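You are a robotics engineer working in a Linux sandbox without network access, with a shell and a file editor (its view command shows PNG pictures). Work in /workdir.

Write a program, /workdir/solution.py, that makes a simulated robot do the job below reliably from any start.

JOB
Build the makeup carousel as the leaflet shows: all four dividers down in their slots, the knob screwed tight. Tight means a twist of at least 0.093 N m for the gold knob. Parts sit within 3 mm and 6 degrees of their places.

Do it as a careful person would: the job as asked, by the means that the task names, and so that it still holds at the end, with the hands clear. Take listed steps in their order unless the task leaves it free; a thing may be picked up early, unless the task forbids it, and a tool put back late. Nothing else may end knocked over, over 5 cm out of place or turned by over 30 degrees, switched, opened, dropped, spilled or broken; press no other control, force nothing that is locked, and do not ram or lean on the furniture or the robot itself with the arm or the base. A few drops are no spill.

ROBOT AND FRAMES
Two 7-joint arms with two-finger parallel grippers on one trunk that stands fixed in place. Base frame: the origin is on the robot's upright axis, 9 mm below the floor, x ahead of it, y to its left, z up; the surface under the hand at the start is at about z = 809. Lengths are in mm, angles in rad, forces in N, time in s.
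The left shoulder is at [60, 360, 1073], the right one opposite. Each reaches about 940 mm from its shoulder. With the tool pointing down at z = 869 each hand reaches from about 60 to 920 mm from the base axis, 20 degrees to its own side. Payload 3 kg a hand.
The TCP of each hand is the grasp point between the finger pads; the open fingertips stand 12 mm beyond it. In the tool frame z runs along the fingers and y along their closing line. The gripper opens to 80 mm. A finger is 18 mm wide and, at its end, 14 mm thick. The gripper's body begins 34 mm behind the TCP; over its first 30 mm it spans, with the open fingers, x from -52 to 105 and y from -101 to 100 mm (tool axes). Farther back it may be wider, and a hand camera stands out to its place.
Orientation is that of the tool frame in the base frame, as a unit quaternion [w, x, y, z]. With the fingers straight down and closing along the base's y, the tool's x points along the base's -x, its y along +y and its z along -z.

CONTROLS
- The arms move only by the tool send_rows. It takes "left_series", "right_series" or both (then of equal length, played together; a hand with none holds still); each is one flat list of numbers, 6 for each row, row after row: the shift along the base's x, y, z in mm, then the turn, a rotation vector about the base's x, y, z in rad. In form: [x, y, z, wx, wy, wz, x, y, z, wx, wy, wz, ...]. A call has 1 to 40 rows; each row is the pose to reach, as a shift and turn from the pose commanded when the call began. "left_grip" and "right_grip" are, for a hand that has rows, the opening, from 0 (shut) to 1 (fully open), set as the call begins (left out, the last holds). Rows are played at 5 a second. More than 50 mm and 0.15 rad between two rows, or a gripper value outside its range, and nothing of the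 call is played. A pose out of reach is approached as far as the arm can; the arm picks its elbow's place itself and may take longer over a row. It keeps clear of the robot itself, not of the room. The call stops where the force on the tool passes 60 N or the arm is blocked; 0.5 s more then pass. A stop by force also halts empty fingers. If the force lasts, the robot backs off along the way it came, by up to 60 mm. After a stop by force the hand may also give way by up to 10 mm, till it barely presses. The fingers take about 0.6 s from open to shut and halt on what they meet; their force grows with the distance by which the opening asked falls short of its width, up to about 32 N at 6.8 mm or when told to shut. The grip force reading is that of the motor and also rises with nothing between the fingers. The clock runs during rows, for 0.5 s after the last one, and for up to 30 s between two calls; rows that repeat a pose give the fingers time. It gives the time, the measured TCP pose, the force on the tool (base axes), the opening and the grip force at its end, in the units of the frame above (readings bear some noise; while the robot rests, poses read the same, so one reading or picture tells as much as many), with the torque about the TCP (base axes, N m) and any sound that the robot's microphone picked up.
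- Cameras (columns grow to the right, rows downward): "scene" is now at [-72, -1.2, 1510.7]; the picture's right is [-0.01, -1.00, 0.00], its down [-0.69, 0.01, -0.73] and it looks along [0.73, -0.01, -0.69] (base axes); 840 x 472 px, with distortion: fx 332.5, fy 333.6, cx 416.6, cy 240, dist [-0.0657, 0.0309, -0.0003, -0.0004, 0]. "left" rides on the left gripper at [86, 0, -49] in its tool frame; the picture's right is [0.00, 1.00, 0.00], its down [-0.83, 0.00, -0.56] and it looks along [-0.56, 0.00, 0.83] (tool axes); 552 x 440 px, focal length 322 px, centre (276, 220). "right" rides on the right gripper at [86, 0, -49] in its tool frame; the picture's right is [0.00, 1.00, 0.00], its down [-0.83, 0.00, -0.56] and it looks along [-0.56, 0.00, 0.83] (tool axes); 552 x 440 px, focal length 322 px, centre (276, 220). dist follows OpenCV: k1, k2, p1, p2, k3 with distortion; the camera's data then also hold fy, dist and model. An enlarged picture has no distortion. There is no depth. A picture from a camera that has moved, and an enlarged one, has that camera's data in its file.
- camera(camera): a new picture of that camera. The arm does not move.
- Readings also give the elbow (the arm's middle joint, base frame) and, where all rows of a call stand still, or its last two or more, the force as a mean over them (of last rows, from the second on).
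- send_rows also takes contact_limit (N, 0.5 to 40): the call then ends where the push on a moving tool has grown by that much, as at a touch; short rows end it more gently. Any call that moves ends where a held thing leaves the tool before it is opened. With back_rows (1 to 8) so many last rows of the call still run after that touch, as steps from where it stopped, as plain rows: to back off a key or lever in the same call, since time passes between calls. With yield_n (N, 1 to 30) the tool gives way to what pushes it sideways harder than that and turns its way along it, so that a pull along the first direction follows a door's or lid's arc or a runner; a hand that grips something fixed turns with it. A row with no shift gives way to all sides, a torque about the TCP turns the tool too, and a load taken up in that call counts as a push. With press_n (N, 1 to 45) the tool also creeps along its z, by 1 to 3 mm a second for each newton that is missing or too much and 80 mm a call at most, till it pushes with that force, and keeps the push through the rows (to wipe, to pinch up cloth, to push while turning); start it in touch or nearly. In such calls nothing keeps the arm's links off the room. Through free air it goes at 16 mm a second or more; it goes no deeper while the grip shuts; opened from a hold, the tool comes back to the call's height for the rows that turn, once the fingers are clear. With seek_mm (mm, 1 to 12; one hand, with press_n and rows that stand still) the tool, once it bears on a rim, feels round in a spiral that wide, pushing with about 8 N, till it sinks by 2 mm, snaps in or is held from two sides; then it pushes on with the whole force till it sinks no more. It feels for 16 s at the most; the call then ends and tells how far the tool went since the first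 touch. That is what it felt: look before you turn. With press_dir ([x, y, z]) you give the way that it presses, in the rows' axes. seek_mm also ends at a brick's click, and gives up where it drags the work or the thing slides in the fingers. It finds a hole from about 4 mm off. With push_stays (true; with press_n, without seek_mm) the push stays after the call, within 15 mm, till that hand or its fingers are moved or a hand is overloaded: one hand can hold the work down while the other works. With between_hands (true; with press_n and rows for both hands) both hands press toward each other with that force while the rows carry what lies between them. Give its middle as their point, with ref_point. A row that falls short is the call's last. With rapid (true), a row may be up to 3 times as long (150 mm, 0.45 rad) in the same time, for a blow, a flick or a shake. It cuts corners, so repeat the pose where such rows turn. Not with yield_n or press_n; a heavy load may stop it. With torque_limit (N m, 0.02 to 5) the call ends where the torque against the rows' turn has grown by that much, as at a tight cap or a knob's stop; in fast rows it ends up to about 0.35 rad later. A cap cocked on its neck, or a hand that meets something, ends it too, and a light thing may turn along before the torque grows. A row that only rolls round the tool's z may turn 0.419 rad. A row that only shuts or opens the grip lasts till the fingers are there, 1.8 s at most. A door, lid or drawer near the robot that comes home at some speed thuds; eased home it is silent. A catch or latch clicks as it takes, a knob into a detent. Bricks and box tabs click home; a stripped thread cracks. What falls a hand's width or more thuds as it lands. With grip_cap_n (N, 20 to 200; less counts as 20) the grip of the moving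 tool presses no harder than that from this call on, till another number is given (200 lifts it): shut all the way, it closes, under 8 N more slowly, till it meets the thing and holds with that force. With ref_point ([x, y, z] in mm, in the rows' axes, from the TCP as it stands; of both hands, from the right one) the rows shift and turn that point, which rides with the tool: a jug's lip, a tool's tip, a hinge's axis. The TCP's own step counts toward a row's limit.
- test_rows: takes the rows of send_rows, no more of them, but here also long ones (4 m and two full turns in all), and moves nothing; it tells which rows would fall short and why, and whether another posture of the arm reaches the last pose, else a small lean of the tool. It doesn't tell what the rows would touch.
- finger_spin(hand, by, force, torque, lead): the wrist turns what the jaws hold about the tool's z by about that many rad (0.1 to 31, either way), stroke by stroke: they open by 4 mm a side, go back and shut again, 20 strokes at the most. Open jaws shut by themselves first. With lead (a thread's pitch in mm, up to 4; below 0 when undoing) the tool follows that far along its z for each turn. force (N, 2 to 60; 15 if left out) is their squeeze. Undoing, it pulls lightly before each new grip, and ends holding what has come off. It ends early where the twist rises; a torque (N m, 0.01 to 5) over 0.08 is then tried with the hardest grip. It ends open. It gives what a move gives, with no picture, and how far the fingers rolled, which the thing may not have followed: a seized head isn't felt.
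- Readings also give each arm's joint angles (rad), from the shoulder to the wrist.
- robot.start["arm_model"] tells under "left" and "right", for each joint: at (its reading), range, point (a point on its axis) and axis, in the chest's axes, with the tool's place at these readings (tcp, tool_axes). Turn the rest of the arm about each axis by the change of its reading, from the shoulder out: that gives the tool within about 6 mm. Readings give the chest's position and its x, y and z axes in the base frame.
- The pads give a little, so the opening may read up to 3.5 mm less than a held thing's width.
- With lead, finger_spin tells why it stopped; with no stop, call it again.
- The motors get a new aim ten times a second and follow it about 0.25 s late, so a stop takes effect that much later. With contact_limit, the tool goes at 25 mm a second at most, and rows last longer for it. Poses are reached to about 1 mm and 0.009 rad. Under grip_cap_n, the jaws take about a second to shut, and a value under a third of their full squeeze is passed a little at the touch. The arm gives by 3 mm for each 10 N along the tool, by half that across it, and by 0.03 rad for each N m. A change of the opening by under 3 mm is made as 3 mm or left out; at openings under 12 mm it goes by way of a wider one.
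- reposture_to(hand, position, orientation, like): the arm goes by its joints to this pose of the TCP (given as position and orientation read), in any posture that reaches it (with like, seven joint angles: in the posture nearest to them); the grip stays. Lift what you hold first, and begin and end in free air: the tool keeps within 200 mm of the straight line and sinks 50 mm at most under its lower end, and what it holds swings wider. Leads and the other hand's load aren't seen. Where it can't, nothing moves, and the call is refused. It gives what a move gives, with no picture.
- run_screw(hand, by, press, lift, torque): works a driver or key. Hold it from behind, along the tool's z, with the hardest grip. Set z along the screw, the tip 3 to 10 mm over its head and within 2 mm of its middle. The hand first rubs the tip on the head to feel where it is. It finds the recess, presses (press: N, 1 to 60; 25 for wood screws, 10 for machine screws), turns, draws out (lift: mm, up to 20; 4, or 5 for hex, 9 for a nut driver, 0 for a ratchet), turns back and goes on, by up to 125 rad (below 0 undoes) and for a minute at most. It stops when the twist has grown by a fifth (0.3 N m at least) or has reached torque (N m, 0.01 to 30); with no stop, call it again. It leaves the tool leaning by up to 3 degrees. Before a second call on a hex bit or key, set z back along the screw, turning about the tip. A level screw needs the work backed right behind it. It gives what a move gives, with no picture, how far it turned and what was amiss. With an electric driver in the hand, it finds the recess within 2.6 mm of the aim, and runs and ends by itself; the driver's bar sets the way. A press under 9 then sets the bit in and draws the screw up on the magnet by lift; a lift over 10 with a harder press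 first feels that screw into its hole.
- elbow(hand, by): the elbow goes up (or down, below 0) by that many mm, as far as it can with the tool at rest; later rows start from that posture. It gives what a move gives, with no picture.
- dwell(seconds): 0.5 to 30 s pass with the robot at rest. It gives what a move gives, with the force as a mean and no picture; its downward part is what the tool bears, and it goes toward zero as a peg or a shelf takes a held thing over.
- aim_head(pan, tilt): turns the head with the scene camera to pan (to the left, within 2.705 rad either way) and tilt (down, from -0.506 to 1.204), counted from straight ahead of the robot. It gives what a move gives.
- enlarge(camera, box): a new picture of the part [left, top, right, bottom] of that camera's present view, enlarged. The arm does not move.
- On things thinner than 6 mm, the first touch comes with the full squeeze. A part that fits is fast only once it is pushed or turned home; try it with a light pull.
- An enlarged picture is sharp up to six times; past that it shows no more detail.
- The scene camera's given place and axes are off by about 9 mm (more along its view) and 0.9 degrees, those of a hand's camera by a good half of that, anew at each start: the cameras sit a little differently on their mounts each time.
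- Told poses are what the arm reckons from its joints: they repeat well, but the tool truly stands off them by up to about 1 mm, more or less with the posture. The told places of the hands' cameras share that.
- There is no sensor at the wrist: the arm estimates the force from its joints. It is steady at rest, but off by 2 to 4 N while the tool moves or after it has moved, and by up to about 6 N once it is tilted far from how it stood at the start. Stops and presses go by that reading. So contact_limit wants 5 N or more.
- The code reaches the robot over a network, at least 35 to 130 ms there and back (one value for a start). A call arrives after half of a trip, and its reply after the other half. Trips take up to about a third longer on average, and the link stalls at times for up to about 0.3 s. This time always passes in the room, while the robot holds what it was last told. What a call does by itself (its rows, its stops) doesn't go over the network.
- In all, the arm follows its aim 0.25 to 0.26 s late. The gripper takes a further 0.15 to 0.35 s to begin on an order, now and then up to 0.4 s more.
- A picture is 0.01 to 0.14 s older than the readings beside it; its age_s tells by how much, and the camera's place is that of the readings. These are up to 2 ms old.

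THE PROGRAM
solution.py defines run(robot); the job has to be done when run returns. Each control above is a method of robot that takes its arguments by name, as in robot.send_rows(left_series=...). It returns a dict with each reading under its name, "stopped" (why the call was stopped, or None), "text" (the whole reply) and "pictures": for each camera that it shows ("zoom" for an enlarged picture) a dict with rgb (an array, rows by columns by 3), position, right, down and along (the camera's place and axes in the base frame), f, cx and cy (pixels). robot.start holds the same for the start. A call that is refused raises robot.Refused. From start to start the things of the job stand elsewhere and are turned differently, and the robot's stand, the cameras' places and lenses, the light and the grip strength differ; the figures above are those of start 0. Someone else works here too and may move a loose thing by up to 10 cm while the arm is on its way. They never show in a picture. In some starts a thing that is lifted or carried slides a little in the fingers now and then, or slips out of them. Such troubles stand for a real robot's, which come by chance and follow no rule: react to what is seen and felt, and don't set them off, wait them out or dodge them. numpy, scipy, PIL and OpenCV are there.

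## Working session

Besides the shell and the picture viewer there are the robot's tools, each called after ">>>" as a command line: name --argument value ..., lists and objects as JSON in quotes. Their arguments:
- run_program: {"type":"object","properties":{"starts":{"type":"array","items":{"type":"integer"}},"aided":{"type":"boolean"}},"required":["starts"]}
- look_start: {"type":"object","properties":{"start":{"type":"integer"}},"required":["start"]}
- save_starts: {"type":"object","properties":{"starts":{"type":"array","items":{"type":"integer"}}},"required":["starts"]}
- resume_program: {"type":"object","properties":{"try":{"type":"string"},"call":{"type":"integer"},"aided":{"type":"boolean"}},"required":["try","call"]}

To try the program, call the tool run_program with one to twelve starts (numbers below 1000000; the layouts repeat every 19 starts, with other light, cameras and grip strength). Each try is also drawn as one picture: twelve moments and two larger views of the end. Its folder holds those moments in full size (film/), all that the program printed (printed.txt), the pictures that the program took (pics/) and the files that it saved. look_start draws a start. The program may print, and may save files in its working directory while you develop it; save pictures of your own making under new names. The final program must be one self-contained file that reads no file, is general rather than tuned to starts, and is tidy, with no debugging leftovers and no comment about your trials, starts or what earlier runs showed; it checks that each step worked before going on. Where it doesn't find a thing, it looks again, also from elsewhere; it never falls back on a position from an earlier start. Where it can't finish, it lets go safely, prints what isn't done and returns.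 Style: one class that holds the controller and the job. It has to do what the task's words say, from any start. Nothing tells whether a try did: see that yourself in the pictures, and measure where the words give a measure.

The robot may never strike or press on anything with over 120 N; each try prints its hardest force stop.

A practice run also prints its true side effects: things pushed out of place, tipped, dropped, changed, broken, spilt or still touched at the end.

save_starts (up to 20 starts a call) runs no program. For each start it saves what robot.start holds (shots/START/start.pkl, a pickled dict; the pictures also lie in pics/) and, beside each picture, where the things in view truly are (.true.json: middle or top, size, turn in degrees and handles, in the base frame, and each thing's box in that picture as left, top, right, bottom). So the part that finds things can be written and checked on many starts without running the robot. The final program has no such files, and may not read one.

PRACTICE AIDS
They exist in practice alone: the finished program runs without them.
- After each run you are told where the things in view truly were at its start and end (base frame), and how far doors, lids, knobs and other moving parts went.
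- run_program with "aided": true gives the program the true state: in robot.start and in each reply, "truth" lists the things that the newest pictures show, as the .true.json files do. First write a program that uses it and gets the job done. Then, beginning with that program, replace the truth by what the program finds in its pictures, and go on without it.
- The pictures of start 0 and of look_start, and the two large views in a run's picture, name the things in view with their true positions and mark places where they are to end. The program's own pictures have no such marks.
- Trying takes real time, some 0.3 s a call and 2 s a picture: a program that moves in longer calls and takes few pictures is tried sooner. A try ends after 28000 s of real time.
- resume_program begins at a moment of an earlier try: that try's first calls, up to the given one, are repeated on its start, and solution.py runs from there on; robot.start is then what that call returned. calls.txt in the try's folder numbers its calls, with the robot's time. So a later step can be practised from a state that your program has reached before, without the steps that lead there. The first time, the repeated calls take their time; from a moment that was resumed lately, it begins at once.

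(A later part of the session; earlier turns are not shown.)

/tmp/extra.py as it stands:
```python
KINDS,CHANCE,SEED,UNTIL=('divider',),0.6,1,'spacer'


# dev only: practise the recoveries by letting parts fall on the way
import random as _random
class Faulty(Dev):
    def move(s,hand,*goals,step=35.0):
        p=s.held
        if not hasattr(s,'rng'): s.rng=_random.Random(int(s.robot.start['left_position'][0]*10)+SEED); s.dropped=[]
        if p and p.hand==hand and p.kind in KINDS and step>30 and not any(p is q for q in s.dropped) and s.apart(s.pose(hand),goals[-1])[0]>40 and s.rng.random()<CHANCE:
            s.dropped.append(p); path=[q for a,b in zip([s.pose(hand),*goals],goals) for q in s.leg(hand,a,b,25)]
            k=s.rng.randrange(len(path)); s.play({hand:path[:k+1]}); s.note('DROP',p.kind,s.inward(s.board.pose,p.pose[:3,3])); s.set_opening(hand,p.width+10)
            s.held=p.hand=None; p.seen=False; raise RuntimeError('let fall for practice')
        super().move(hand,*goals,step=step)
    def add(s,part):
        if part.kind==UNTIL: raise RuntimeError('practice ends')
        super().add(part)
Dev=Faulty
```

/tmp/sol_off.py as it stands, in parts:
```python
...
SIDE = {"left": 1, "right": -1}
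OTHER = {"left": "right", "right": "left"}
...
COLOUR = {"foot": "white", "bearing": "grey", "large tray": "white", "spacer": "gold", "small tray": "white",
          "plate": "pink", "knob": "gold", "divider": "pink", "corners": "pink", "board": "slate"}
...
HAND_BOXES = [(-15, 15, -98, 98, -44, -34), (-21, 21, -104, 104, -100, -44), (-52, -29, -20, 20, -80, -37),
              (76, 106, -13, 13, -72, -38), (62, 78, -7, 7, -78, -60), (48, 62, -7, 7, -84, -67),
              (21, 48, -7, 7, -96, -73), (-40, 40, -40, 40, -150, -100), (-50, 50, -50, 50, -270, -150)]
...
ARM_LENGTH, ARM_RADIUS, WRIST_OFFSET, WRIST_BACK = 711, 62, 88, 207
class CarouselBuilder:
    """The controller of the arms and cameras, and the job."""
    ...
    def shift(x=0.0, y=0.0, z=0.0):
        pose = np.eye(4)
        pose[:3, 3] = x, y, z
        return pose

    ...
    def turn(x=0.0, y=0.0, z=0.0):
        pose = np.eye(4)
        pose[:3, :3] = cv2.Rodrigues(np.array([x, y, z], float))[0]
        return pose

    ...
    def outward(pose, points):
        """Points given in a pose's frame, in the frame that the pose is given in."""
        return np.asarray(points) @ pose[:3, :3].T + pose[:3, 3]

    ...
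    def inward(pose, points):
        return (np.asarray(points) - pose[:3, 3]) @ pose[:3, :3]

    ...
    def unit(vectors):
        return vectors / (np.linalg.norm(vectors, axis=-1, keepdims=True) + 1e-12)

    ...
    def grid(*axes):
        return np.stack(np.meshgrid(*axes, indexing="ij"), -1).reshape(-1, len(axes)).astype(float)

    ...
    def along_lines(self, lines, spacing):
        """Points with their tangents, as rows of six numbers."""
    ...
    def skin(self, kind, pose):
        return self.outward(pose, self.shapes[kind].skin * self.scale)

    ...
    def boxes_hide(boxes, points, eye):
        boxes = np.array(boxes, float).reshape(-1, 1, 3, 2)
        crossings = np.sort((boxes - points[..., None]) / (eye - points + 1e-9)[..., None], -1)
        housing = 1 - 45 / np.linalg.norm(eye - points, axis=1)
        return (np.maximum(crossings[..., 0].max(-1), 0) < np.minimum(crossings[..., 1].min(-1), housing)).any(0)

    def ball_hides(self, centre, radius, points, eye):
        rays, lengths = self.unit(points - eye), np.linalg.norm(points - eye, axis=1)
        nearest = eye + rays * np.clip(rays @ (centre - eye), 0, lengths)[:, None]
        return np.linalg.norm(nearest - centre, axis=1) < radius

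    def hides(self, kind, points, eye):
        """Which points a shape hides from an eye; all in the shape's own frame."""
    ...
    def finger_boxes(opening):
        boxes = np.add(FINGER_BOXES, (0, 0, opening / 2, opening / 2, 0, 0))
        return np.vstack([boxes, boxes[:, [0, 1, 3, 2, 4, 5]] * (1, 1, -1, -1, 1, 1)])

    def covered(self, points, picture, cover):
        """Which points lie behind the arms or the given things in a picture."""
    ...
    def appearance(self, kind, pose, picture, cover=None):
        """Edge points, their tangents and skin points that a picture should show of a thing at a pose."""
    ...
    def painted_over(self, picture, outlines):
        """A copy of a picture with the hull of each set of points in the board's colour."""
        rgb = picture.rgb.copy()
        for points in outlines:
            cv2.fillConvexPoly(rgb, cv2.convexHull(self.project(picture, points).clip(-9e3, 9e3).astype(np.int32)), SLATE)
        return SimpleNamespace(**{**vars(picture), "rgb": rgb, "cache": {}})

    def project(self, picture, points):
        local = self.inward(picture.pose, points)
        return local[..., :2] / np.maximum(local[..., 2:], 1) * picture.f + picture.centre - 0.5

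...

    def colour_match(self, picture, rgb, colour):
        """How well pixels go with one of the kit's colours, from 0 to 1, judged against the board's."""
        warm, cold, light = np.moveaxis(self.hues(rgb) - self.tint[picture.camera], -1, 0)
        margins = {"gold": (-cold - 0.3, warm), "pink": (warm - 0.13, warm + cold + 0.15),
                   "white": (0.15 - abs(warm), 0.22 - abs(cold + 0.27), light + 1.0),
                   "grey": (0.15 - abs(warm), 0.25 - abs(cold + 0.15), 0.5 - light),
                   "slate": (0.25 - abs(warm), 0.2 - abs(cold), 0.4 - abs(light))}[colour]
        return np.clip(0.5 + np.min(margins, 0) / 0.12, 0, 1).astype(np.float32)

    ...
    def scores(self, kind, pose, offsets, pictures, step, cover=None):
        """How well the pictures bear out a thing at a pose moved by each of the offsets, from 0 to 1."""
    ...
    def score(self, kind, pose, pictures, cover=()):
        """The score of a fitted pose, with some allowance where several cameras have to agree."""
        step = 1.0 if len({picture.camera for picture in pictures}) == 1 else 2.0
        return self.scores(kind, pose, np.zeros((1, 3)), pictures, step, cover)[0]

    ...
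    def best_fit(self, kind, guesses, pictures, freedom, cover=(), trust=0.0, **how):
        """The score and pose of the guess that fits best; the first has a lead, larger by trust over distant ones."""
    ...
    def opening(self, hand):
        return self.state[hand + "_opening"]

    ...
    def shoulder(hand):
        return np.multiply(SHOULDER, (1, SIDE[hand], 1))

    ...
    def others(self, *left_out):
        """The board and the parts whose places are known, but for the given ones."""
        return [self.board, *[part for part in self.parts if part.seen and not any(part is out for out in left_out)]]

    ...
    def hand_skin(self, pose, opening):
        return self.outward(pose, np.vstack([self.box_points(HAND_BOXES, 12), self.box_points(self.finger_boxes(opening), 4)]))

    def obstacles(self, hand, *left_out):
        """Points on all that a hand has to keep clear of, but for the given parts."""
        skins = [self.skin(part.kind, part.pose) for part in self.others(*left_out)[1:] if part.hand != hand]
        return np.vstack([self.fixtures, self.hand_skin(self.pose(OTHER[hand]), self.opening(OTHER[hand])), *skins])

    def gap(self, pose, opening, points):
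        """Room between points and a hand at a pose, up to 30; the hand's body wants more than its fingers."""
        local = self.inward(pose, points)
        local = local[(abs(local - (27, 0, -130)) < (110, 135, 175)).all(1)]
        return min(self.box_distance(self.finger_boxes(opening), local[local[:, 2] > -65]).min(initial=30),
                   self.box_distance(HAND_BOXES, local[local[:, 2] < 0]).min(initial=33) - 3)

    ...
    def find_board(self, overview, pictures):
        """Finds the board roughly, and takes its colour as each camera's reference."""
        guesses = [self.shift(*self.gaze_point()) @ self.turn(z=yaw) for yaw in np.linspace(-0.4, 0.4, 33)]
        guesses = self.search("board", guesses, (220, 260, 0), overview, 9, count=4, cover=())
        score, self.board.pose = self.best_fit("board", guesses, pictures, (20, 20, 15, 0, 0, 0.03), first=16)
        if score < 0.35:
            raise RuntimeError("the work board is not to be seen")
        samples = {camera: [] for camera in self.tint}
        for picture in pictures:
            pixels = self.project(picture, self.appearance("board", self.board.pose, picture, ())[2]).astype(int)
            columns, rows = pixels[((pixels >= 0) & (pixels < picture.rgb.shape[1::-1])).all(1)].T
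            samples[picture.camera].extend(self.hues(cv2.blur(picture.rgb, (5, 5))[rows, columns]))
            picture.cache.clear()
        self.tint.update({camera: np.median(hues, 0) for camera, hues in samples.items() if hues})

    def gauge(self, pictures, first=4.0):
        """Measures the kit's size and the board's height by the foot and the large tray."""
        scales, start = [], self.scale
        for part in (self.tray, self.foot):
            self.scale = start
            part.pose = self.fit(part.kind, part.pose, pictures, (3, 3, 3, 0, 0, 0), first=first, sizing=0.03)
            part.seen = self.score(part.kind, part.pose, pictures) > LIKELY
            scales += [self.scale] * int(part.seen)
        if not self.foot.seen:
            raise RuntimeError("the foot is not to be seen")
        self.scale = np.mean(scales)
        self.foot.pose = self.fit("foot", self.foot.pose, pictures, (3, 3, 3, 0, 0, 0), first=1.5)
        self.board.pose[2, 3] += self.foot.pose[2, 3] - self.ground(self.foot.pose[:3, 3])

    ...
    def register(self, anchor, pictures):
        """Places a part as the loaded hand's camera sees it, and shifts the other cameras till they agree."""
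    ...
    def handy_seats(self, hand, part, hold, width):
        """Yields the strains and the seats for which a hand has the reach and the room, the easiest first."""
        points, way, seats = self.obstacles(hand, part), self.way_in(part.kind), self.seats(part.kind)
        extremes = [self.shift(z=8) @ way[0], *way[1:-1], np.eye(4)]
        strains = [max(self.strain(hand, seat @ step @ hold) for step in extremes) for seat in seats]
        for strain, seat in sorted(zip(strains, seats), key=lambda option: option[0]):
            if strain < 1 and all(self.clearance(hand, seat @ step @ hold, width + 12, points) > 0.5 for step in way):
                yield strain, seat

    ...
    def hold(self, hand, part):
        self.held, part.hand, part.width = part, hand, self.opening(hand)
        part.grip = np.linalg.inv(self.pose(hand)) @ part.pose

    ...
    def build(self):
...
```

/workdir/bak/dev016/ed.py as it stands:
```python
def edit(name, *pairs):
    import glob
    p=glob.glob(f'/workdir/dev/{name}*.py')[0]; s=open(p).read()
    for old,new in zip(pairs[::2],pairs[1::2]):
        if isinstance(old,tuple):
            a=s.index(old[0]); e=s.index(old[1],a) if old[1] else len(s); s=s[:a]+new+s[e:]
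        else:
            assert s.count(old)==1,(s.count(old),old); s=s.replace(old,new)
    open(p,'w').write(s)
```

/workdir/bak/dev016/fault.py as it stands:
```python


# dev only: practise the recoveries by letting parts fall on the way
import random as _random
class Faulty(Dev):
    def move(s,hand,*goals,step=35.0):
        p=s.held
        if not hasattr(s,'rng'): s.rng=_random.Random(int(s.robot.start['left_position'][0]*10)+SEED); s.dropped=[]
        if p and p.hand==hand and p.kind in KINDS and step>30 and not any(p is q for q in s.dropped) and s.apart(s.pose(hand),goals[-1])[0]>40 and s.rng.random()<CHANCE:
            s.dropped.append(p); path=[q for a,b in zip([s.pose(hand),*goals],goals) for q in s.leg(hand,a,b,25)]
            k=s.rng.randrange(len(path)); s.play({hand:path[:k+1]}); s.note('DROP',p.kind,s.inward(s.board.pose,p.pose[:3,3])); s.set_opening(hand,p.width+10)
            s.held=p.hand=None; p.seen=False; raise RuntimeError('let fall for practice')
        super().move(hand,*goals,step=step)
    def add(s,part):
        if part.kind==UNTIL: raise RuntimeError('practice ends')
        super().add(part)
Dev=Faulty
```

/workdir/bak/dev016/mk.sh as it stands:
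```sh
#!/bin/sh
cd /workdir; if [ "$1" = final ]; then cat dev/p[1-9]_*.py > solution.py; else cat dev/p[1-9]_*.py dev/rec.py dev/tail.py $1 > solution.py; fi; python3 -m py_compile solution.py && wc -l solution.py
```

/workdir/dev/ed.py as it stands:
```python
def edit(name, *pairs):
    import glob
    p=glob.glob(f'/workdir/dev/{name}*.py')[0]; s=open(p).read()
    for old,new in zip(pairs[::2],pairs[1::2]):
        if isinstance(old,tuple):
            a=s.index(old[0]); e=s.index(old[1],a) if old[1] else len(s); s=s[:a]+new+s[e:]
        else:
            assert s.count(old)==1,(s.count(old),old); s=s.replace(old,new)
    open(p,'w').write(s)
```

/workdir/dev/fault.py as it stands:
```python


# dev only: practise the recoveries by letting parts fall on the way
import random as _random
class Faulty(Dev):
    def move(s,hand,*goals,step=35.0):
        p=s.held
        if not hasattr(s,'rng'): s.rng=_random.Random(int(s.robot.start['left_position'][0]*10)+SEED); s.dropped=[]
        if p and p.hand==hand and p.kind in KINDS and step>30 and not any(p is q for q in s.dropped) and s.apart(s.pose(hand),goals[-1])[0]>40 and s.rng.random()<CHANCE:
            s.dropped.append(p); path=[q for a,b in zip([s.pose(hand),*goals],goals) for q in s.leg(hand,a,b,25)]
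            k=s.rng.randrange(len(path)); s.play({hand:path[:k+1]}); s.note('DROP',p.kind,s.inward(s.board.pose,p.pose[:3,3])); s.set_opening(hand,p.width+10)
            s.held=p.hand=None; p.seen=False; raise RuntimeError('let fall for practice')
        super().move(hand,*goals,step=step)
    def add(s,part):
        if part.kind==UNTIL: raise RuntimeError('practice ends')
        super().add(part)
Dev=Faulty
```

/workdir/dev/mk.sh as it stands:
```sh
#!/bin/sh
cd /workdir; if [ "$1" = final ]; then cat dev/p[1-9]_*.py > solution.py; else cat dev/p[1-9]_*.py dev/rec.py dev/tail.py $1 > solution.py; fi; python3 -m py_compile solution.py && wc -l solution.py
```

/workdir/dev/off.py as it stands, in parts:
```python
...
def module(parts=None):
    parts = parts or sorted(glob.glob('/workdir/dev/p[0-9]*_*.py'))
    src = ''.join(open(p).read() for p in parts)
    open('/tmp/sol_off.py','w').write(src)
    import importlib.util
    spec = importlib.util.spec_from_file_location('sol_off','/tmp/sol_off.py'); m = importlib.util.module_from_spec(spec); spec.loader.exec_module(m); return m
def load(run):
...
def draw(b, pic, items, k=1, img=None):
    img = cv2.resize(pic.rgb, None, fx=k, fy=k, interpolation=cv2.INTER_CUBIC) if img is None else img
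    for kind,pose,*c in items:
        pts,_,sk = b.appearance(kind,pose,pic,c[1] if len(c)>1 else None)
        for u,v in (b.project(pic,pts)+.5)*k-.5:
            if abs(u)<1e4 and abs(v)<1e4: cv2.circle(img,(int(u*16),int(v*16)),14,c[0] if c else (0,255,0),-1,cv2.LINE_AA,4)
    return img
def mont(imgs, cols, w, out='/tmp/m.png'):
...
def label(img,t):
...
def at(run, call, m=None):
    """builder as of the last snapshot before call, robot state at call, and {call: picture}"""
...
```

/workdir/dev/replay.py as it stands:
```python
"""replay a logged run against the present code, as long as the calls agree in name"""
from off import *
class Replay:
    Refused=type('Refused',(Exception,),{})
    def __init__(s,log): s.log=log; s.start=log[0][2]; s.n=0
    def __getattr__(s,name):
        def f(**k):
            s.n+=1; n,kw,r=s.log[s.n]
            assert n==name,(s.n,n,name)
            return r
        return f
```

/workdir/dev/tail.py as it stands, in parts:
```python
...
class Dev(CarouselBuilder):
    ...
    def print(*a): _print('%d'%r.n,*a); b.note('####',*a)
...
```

```bash
cd /workdir/dev; cat /tmp/a.txt /tmp/b.txt | tail -20; cat > /tmp/v.py <<'EOF'
import pickle,glob,numpy as np
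O=[o for f in sorted(glob.glob('/tmp/tint_*.pkl')) for o in pickle.load(open(f,'rb'))]
d=np.array([o[5]-o[4] for o in O]); print(len(O),'mean',d.mean().round(4),'worse',(d<-.03).sum(),'better',(d>.03).sum())
for o in sorted(O,key=lambda o:o[5]-o[4])[:8]+sorted(O,key=lambda o:o[4]-o[5])[:8]:
    print(o[0],o[1],o[2],o[3],round(o[4],2),round(o[5],2),[(c[0],n,t.round(2).tolist()) for c,n,t,h in o[6]])
print('hue of parts against camera tint | against picture tint: (1%,50%,99%) of per-picture medians')
for kind in ['foot','bearing','large tray','small tray','spacer','knob','plate','divider']:
    H=np.array([np.r_[np.median(h,0),np.median(h,0)-t] for o in O if o[3]==kind for c,n,t,h in o[6] if c!='scene'])
    p=np.percentile(H,[2,50,98],axis=0).T.round(2); print(kind,len(H),'warm',p[0],p[3],'cold',p[1],p[4],'light',p[2])
EOF
./py /tmp/v.py | sed 's/\(\.[0-9][0-9]\)[0-9]*/\1/g'
```

```text
knob: the other hand cannot take it as it is held
The carousel is built and its knob is tight.
knob: the other hand cannot take it as it is held
The carousel is built and its knob is tight.
spacer: it slipped out of the fingers
The carousel is built and its knob is tight.
The carousel is built and its knob is tight.
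divider: it does not sit well in the fingers
divider: the other hand cannot take it as it is held
divider: the other hand cannot take it as it is held
divider: the other hand cannot take it as it is held
knob: the right hand cannot fit it as it is held
The carousel is built and its knob is tight.
bearing: there is less room round it than it seemed
The carousel is built and its knob is tight.
841 mean -0.00 worse 26 better 20
024_start27 268 sight spacer 0.8 0.59 [('r', 45, [0.01, -0.14, -0.21])]
024_start36 289 sight spacer 0.81 0.63 [('r', 37, [-0.05, -0.17, -0.54])]
024_start34 202 measure_grip divider 0.8 0.69 [('s', 759, [0.0, -0.00, -0.15]), ('l', 514, [0.0, -0.0, -0.20]), ('r', 748, [-0.0, -0.00, -0.02])]
024_start34 163 measure_grip divider 0.83 0.74 [('s', 750, [0.0, -0.00, -0.15]), ('l', 570, [0.0, -0.0, -0.14]), ('r', 729, [-0.0, -0.00, -0.07])]
024_start34 241 measure_grip divider 0.82 0.74 [('s', 751, [0.0, -0.00, -0.15]), ('l', 580, [0.0, -0.0, -0.12]), ('r', 731, [-0.0, -0.00, -0.09])]
024_start29 120 measure_grip divider 0.78 0.71 [('s', 745, [0.0, -0.0, -0.10]), ('l', 262, [-0.0, 0.0, -0.14]), ('r', 794, [0.07, 0.00, -0.18])]
024_start31 271 sight spacer 0.84 0.77 [('r', 114, [0.02, -0.07, -0.20])]
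024_start29 97 inspect large tray 0.92 0.85 [('s', 892, [-0.0, 0.0, 0.02]), ('l', 702, [0.09, 0.07, -0.10]), ('r', 814, [0.05, 0.02, 0.05])]
024_start27 192 sight divider 0.7 0.91 [('l', 486, [-0.05, -0.0, 0.17])]
024_start27 113 sight divider 0.7 0.88 [('l', 392, [-0.05, 0.0, 0.20])]
024_start27 149 sight divider 0.76 0.91 [('l', 513, [-0.05, 0.0, 0.17])]
024_start29 48 find_stack foot 0.62 0.76 [('s', 455, [-0.0, 0.0, -0.00]), ('l', 410, [0.07, 0.07, -0.03])]
024_start29 34 find_stack foot 0.73 0.85 [('s', 892, [-0.0, 0.0, 0.02]), ('l', 1109, [0.09, 0.05, -0.07]), ('r', 656, [0.05, 0.02, 0.07])]
024_start29 66 find_stack foot 0.7 0.81 [('s', 788, [-0.0, 0.0, 0.00]), ('l', 897, [0.09, 0.07, -0.10]), ('r', 644, [0.05, 0.02, 0.10])]
024_start29 63 find_stack foot 0.74 0.85 [('s', 772, [-0.0, 0.0, 0.02]), ('l', 882, [0.09, 0.07, -0.09]), ('r', 612, [0.05, 0.02, 0.02])]
024_start31 48 find_stack foot 0.77 0.85 [('s', 289, [0.0, 0.00, -0.05]), ('l', 241, [0.07, 0.00, -0.18])]
hue of parts against camera tint | against picture tint: (1%,50%,99%) of per-picture medians
foot 68 warm [-0.09  0.01  0.11] [-0.02  0.    0.03] cold [-0.24 -0.14 -0.07] [-0.22 -0.14 -0.09] light [-0.06  0.34  0.66]
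bearing 30 warm [-0.06  0.03  0.13] [-0.    0.02  0.06] cold [-0.29 -0.21 -0.15] [-0.25 -0.19 -0.11] light [-0.57 -0.1   0.18]
large tray 421 warm [-0.08  0.02  0.1 ] [-0.01  0.01  0.06] cold [-0.34 -0.19 -0.12] [-0.28 -0.19 -0.14] light [-0.26  0.37  0.66]
small tray 30 warm [-0.08  0.02  0.11] [-0.01  0.01  0.05] cold [-0.32 -0.22 -0.13] [-0.28 -0.21 -0.15] light [-0.51  0.28  0.72]
spacer 33 warm [0.11 0.21 0.33] [0.13 0.21 0.25] cold [-0.86 -0.61 -0.31] [-0.84 -0.64 -0.21] light [-0.91 -0.17  0.03]
knob 83 warm [0.06 0.2  0.37] [0.13 0.2  0.31] cold [-0.99 -0.73 -0.5 ] [-0.97 -0.7  -0.49] light [-0.35 -0.13  0.12]
plate 32 warm [0.25 0.38 0.48] [0.3  0.37 0.46] cold [-0.19 -0.08 -0.  ] [-0.19 -0.07 -0.01] light [-0.44 -0.14  0.43]
divider 127 warm [0.18 0.34 0.52] [0.19 0.34 0.51] cold [-0.29 -0.15 -0.02] [-0.3  -0.12 -0.06] light [-0.52 -0.14  0.24]
```

```bash
cd /workdir/dev; cat > /tmp/e3.py <<'EOF'
from ed import edit
edit('p2',
('    def colour_match(', '                   "white"'),
'''    def board_hues(self, picture):
        """The hues of the bare board in a picture."""
        points = self.outward(self.board.pose, self.grid(range(-96, 97, 8), range(-384, 385, 8), [0]))
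        pixels = self.project(picture, points).astype(int)
        inside = ((pixels >= 0) & (pixels < picture.rgb.shape[1::-1])).all(1)
        columns, rows = pixels[inside][~self.covered(points[inside], picture, self.others())].T
        return self.hues(cv2.blur(picture.rgb, (5, 5))[rows, columns])

    def cast(self, picture):
        """The board's hue in a picture; it varies with the view about what is usual for the camera."""
        if "cast" not in picture.cache:
            usual, hues = self.tint[picture.camera], self.board_hues(picture)
            hues = hues[(abs(hues - usual) < (0.22, 0.3, 0.6)).all(1)]
            picture.cache["cast"] = np.median([*hues, *[usual] * 40], 0)
        return picture.cache["cast"]

    def colour_match(self, picture, rgb, colour):
        """How well pixels go with one of the kit's colours, from 0 to 1, judged against the board's."""
        warm, cold, light = np.moveaxis(self.hues(rgb) - self.cast(picture), -1, 0)
        margins = {"gold": (-cold - 0.26, warm - 0.02), "pink": (warm - 0.12, warm + cold + 0.17),
''',
'''"cache": {}})''', '''"cache": {"cast": self.cast(picture)}})''')
edit('p4',
('        samples = {camera: []', '    def gauge('),
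'''        for camera in self.tint:
            self.tint[camera] = np.median(np.vstack([self.board_hues(p) for p in pictures if p.camera == camera]), 0)
        for picture in pictures:
            picture.cache.clear()

''')
edit('p3',
('    def obstacles(', '    def gap('),
'''    def solids(self, *left_out):
        """Points on the fixtures and on all but the given parts."""
        return np.vstack([self.fixtures, *[self.skin(part.kind, part.pose) for part in self.others(*left_out)[1:]]])

    def obstacles(self, hand, *left_out):
        """Points on all that a hand has to keep clear of, but for the given parts."""
        load = [part for part in self.parts if part.hand == hand]
        return np.vstack([self.solids(*load, *left_out), self.hand_skin(self.pose(OTHER[hand]), self.opening(OTHER[hand]))])

''')
edit('p5', "points, way, seats = self.obstacles(hand, part), self", "points, way, seats = self.solids(part), self")
EOF
./py /tmp/e3.py; cat > /tmp/v.py <<'EOF'
from off import *
m,b,P=at('024_start35',241)
pics=[P[k] for k in (239,240,241)]
part=b.dividers[3]; part.pose=b.shift(681,73,920-22*b.scale)@b.turn(z=np.radians(-6)); b.hold('left',part)
b.register(b.tray,pics)
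pads=b.pose('left')
sc,pose=b.best_fit('divider',[part.pose],pics,(2,.3,2,.01,.04,.01),b.others(part),frame=pads,first=2.5); print(sc)
for p in pics:
    pts,t,sk=b.appearance('divider',pose,p,b.others(part)); s=b.scores('divider',pose,np.zeros((1,3)),[p],2,b.others(part))[0]
    c=m.COLOUR.pop('divider'); e=b.scores('divider',pose,np.zeros((1,3)),[p],2,b.others(part))[0]; m.COLOUR['divider']=c
    print(p.camera,len(pts),len(sk),round(s,2),round(e,2),(b.cast(p)-b.tint[p.camera]).round(2))
mont([draw(b,p,[('divider',pose,(0,255,0),b.others(part))],2) for p in pics],3,560)
EOF
./py /tmp/v.py
```

```text
0.4813239264080651
scene 70 14 0.01 0.06 [0. 0. 0.]
left 81 20 0.74 0.74 [ 0.    0.   -0.09]
right 86 27 0.78 0.78 [ 0.01 -0.01  0.04]
```

```bash
cd /workdir/dev; cat > /tmp/v.py <<'EOF'
from off import *
m=module(); ims=[]
def balls(b,hand):
    pose,elbow=b.pose(hand),np.array(b.state[hand+'_elbow'])
    flange=b.outward(pose,(0,0,-m.WRIST_BACK)); back=elbow-flange
    wrist=flange+m.WRIST_OFFSET*b.unit(back-(back@pose[:3,2])*pose[:3,2])
    return b.along_lines([(flange,wrist),(wrist,elbow),(elbow,b.shoulder(hand))],40)[:,:3]
for run,calls in (('024_start35',(239,124,161,201,47,)),('023_start15',(261,265)),('024_start29',(118,61))):
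  for c in calls:
    m,b,P=at(run,c+3,m); k=max(k for k in P if P[k].camera=='scene' and k<=c+3)
    m,b,P=at(run,k,m); p=P[k]; h,w=p.rgb.shape[:2]
    uv=b.grid(range(0,w,14),range(0,h,14)); pts=b.outward(p.pose,np.c_[(uv-p.centre)/p.f,np.ones(len(uv))]*1000)
    old=b.covered(pts,p,()); new=np.zeros(len(pts),bool)
    for hand in m.SIDE:
        for cc in balls(b,hand): new|=b.ball_hides(cc,66,pts,p.pose[:3,3])
    im=p.rgb.copy()
    for (u,v),o,n in zip(uv.astype(int),old,new):
        if o: cv2.circle(im,(u,v),2,(255,0,0),-1)
        if n: cv2.circle(im,(u+5,v),2,(0,255,0),-1)
    ims.append(label(im,f'{run} {k}'))
mont(ims,3,560)
EOF
./py /tmp/v.py
```

```text
(no output)
```

View /tmp/m.png

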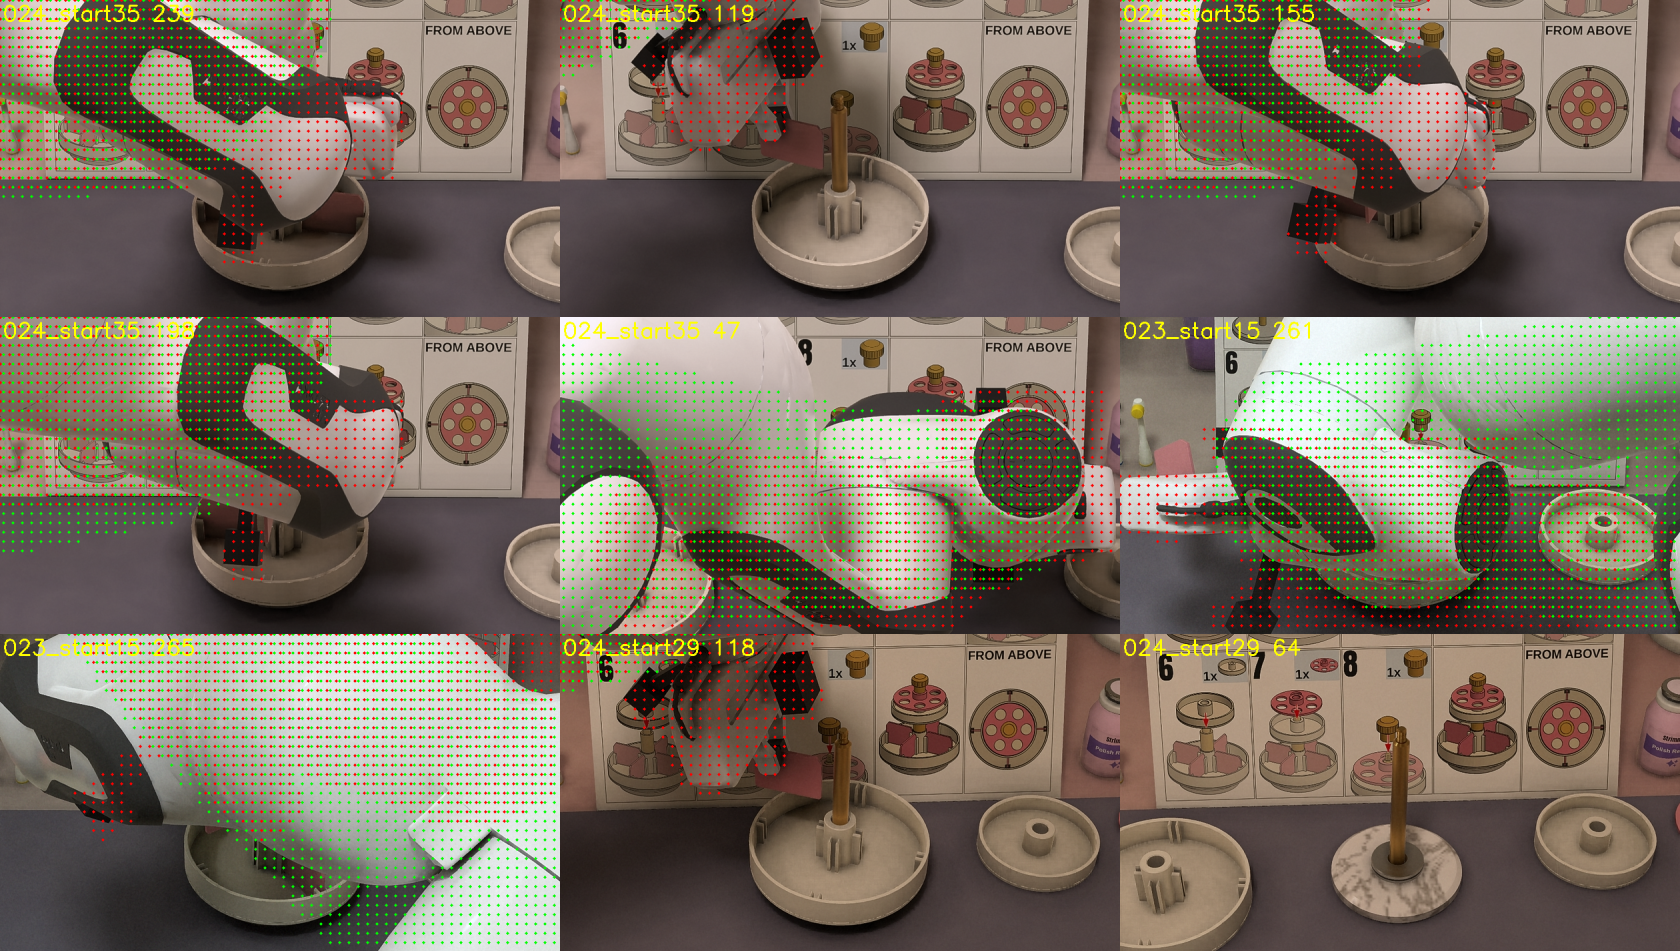

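```bash
cd /workdir/dev; cat > /tmp/v.py <<'EOF'
from off import *
m=module(); ims=[]
log=load('024_start35'); A=log[0][2]['arm_model']
print(A['left'].keys() if isinstance(A['left'],dict) else A['left']); print(str(A['left'])[:1300])
EOF
./py /tmp/v.py
```

```text
dict_keys(['at', 'range', 'point', 'axis', 'slides', 'tcp', 'tool_axes'])
{'at': [0.07121, -0.17506, 0.05952, 2.12791, 0.01222, 1.1877, 0.12462], 'range': [[-2.86234, 2.86234], [-1.72788, 1.72788], [-2.86234, 2.86234], [0.10472, 3.03687], [-2.86234, 2.86234], [-0.57596, 3.12414], [-3.64774, 2.07694]], 'point': [[60.0, 360.0, 0.0], [60.0, 360.0, 0.0], [5.1, 363.9, 311.2], [85.6, 353.2, 325.5], [469.5, 303.8, 258.8], [469.5, 303.8, 258.8], [556.9, 292.7, 151.8]], 'axis': [[0.0, 0.0, -1.0], [0.0711, 0.9975, 0.0], [0.1737, -0.0124, -0.9847], [0.1295, 0.9915, 0.0104], [-0.9205, 0.1163, 0.3732], [0.125, 0.9922, -0.001], [-0.0006, 0.0011, 1.0]], 'slides': [False, False, False, False, False, False, False], 'tcp': [557.0, 292.6, 51.8], 'tool_axes': [[-1.0, 0.0007, -0.0006], [0.0007, 1.0, -0.0011], [0.0006, -0.0011, -1.0]]}
```

```bash
cd /workdir/dev; cat > /tmp/v.py <<'EOF'
from off import *
m=module(); ims=[]
def balls(b,hand,s):
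    pose,elbow=b.pose(hand),np.array(b.state[hand+'_elbow'])
    flange=b.outward(pose,(0,0,-m.WRIST_BACK)); side=b.unit(np.cross(elbow-flange,pose[:3,2]))
    wrist=flange+m.WRIST_OFFSET*np.cross(pose[:3,2],side)
    return wrist+np.outer((0,50,100,150,200),b.unit(elbow-wrist))+s*np.outer((75,75,60,40,0),side)
for run,calls in (('024_start35',(239,124,161,201,47,)),('023_start15',(261,265)),('024_start29',(45,280))):
  for c in calls:
    m,b,P=at(run,c+3,m); k=max(k for k in P if P[k].camera=='scene' and k<=c+3)
    m,b,P=at(run,k,m); p=P[k]; h,w=p.rgb.shape[:2]
    uv=b.grid(range(0,w,14),range(0,h,14)); pts=b.outward(p.pose,np.c_[(uv-p.centre)/p.f,np.ones(len(uv))]*1000)
    im=p.rgb.copy()
    for s,col,du in ((1,(0,255,0),0),(-1,(255,0,0),5),(0,(0,0,255),9)):
        new=np.zeros(len(pts),bool)
        for hand in m.SIDE:
            for cc in balls(b,hand,s): new|=b.ball_hides(cc,55,pts,p.pose[:3,3])
        for (u,v) in uv[new].astype(int): cv2.circle(im,(u+du,v),2,col,-1)
    ims.append(label(im,f'{run} {k}'))
mont(ims,3,560)
EOF
./py /tmp/v.py
```

```text
(no output)
```

View /tmp/m.png

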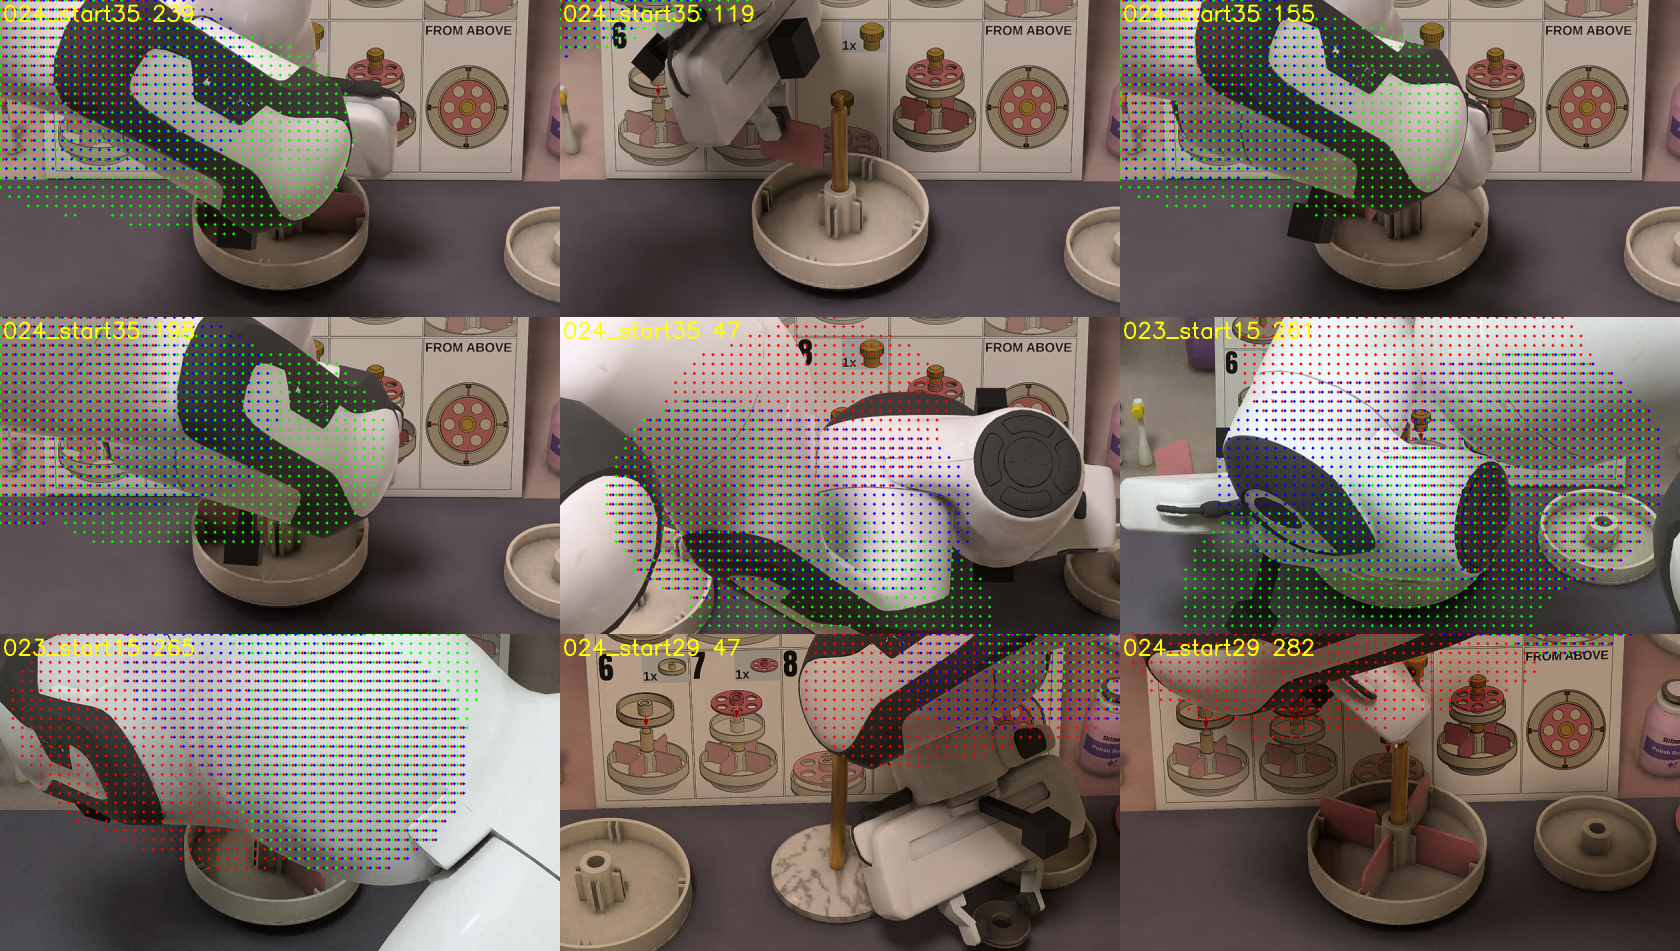

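```bash
cd /workdir/dev; cat > /tmp/e4.py <<'EOF'
from ed import edit
edit('p1',
('    def ball_hides(', '    def hides('),
'''    def balls_hide(self, centres, radius, points, eye):
        rays, centres = self.unit(points - eye), np.reshape(centres, (-1, 1, 3)) - eye
        depths = np.clip((rays * centres).sum(2), 0, np.linalg.norm(points - eye, axis=1))
        return (np.linalg.norm(rays * depths[..., None] - centres, axis=2) < radius).any(0)

''',
('        hidden = np.zeros(len(points), bool)\n        for hand, (pose', '        for thing in cover:'),
'''        hidden = self.balls_hide(picture.arms, ARM_RADIUS, points, eye)
        for pose, opening in picture.hands.values():
            boxes = [*HAND_BOXES, *self.finger_boxes(opening)]
            hidden |= self.boxes_hide(boxes, self.inward(pose, points), self.inward(pose, eye))
''',
'self.ball_hides(self.middle', 'self.balls_hide(self.middle')
edit('p2', 'hands=hands, cache={})', 'hands=hands, arms=[self.arm_balls(hand) for hand in SIDE], cache={})')
edit('p3', '    def strain(self', '''    def arm_balls(self, hand):
        """Centres of balls that fill a forearm as it stands; it bulges inward beside the wrist."""
        pose, elbow = self.pose(hand), self.state[hand + "_elbow"]
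        flange = self.outward(pose, (0, 0, -WRIST_BACK))
        side = self.unit(np.cross(elbow - flange, pose[:3, 2]))
        wrist = flange + WRIST_OFFSET * np.cross(pose[:3, 2], side)
        return np.vstack([np.linspace(wrist, elbow, 8), np.linspace(wrist + 70 * SIDE[hand] * side, elbow, 8)[:4]])

    def strain(self''')
EOF
./py /tmp/e4.py; cat > rp.py <<'EOF'
"""rp.py RUN... : replay with the old code driving, and compare every confirm with the present code"""
from replay import *
import sys, pickle, copy
old=module(sorted(glob.glob(f'/workdir/bak/{sys.argv[1]}/p?_*.py'))); new=module()
class B(old.CarouselBuilder):
    def twin(s):
        if not hasattr(s,'N'): s.N=new.CarouselBuilder(s.robot)
        vars(s.N).update({k:v for k,v in vars(s).items() if k not in('shapes','N')}); return s.N
    def picture(s,c,d):
        p=super().picture(c,d); p.new=s.twin().picture(c,d); return p
    def best_fit(s,*a,**k):
        r=super().best_fit(*a,**k); s.last=r; return r
    def confirm(s,part,g,pics,*a,**k):
        r=super().confirm(part,g,pics,*a,**k); who=sys._getframe(1).f_code.co_name
        if s.last[1] is not None:
            for p in pics: p.new.pose=p.pose
            OUT.append((run,R.n,who,part.kind,r,s.last[0],s.twin().score(part.kind,s.last[1],[p.new for p in pics],s.others(part))))
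        return r
for run in sys.argv[2:]:
    OUT=[]; log=load(run); R=Replay(log)
    try: B(R).build()
    except AssertionError as e: print(run,'diverged',e)
    pickle.dump(OUT,open(f'/tmp/rp_{run}.pkl','wb'))
EOF
(./py rp.py dev024 024_start29 > /tmp/a.txt 2>&1 & sleep 5; ./py rp.py dev024 024_start35 > /tmp/b.txt 2>&1; wait); cat /tmp/a.txt /tmp/b.txt | grep -v "^knob\|^divider"; cat > rps.py <<'EOF'
import pickle,glob,numpy as np
O=[o for f in sorted(glob.glob('/tmp/rp_*.pkl')) for o in pickle.load(open(f,'rb'))]
for key in sorted({(o[2],o[3],o[4]) for o in O}):
    a=np.array([o[5:] for o in O if (o[2],o[3],o[4])==key])
    if a.min()<0.72: print(*key,len(a),'min',a.min(0).round(2),'mean',a.mean(0).round(2), 'max',a.max(0).round(2))
EOF
./py rps.py
```

```text
The carousel is built and its knob is tight.
The carousel is built and its knob is tight.
centre_on knob True 10 min [0.7 0.7] mean [0.73 0.73] max [0.77 0.77]
find_stack foot True 14 min [0.61 0.78] mean [0.77 0.84] max [0.86 0.89]
find_stack large tray False 2 min [0.04 0.12] mean [0.14 0.54] max [0.24 0.95]
inspect divider False 4 min [0.24 0.24] mean [0.24 0.25] max [0.25 0.25]
inspect knob False 2 min [0.09 0.09] mean [0.09 0.1 ] max [0.09 0.11]
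measure_grip divider False 1 min [0.49 0.77] mean [0.49 0.77] max [0.49 0.77]
measure_grip divider True 9 min [0.52 0.72] mean [0.66 0.79] max [0.78 0.85]
measure_grip knob True 3 min [0.71 0.71] mean [0.77 0.77] max [0.83 0.83]
measure_grip small tray True 2 min [0.68 0.83] mean [0.77 0.84] max [0.85 0.85]
measure_grip spacer True 2 min [0.7 0.7] mean [0.75 0.75] max [0.8 0.8]
sight spacer True 2 min [0.66 0.63] mean [0.71 0.71] max [0.75 0.79]
take_stock divider False 1 min [0.06 0.07] mean [0.06 0.07] max [0.06 0.07]
take_stock knob False 1 min [0.03 0.03] mean [0.03 0.03] max [0.03 0.03]
```

```bash
cd /workdir/dev
(echo "KINDS,CHANCE,SEED,UNTIL=('bearing','large tray','spacer','small tray','plate','knob'),0.3,2,''"; cat fault.py) > /tmp/extra.py; sh mk.sh /tmp/extra.py
```

```text
1764 solution.py
```

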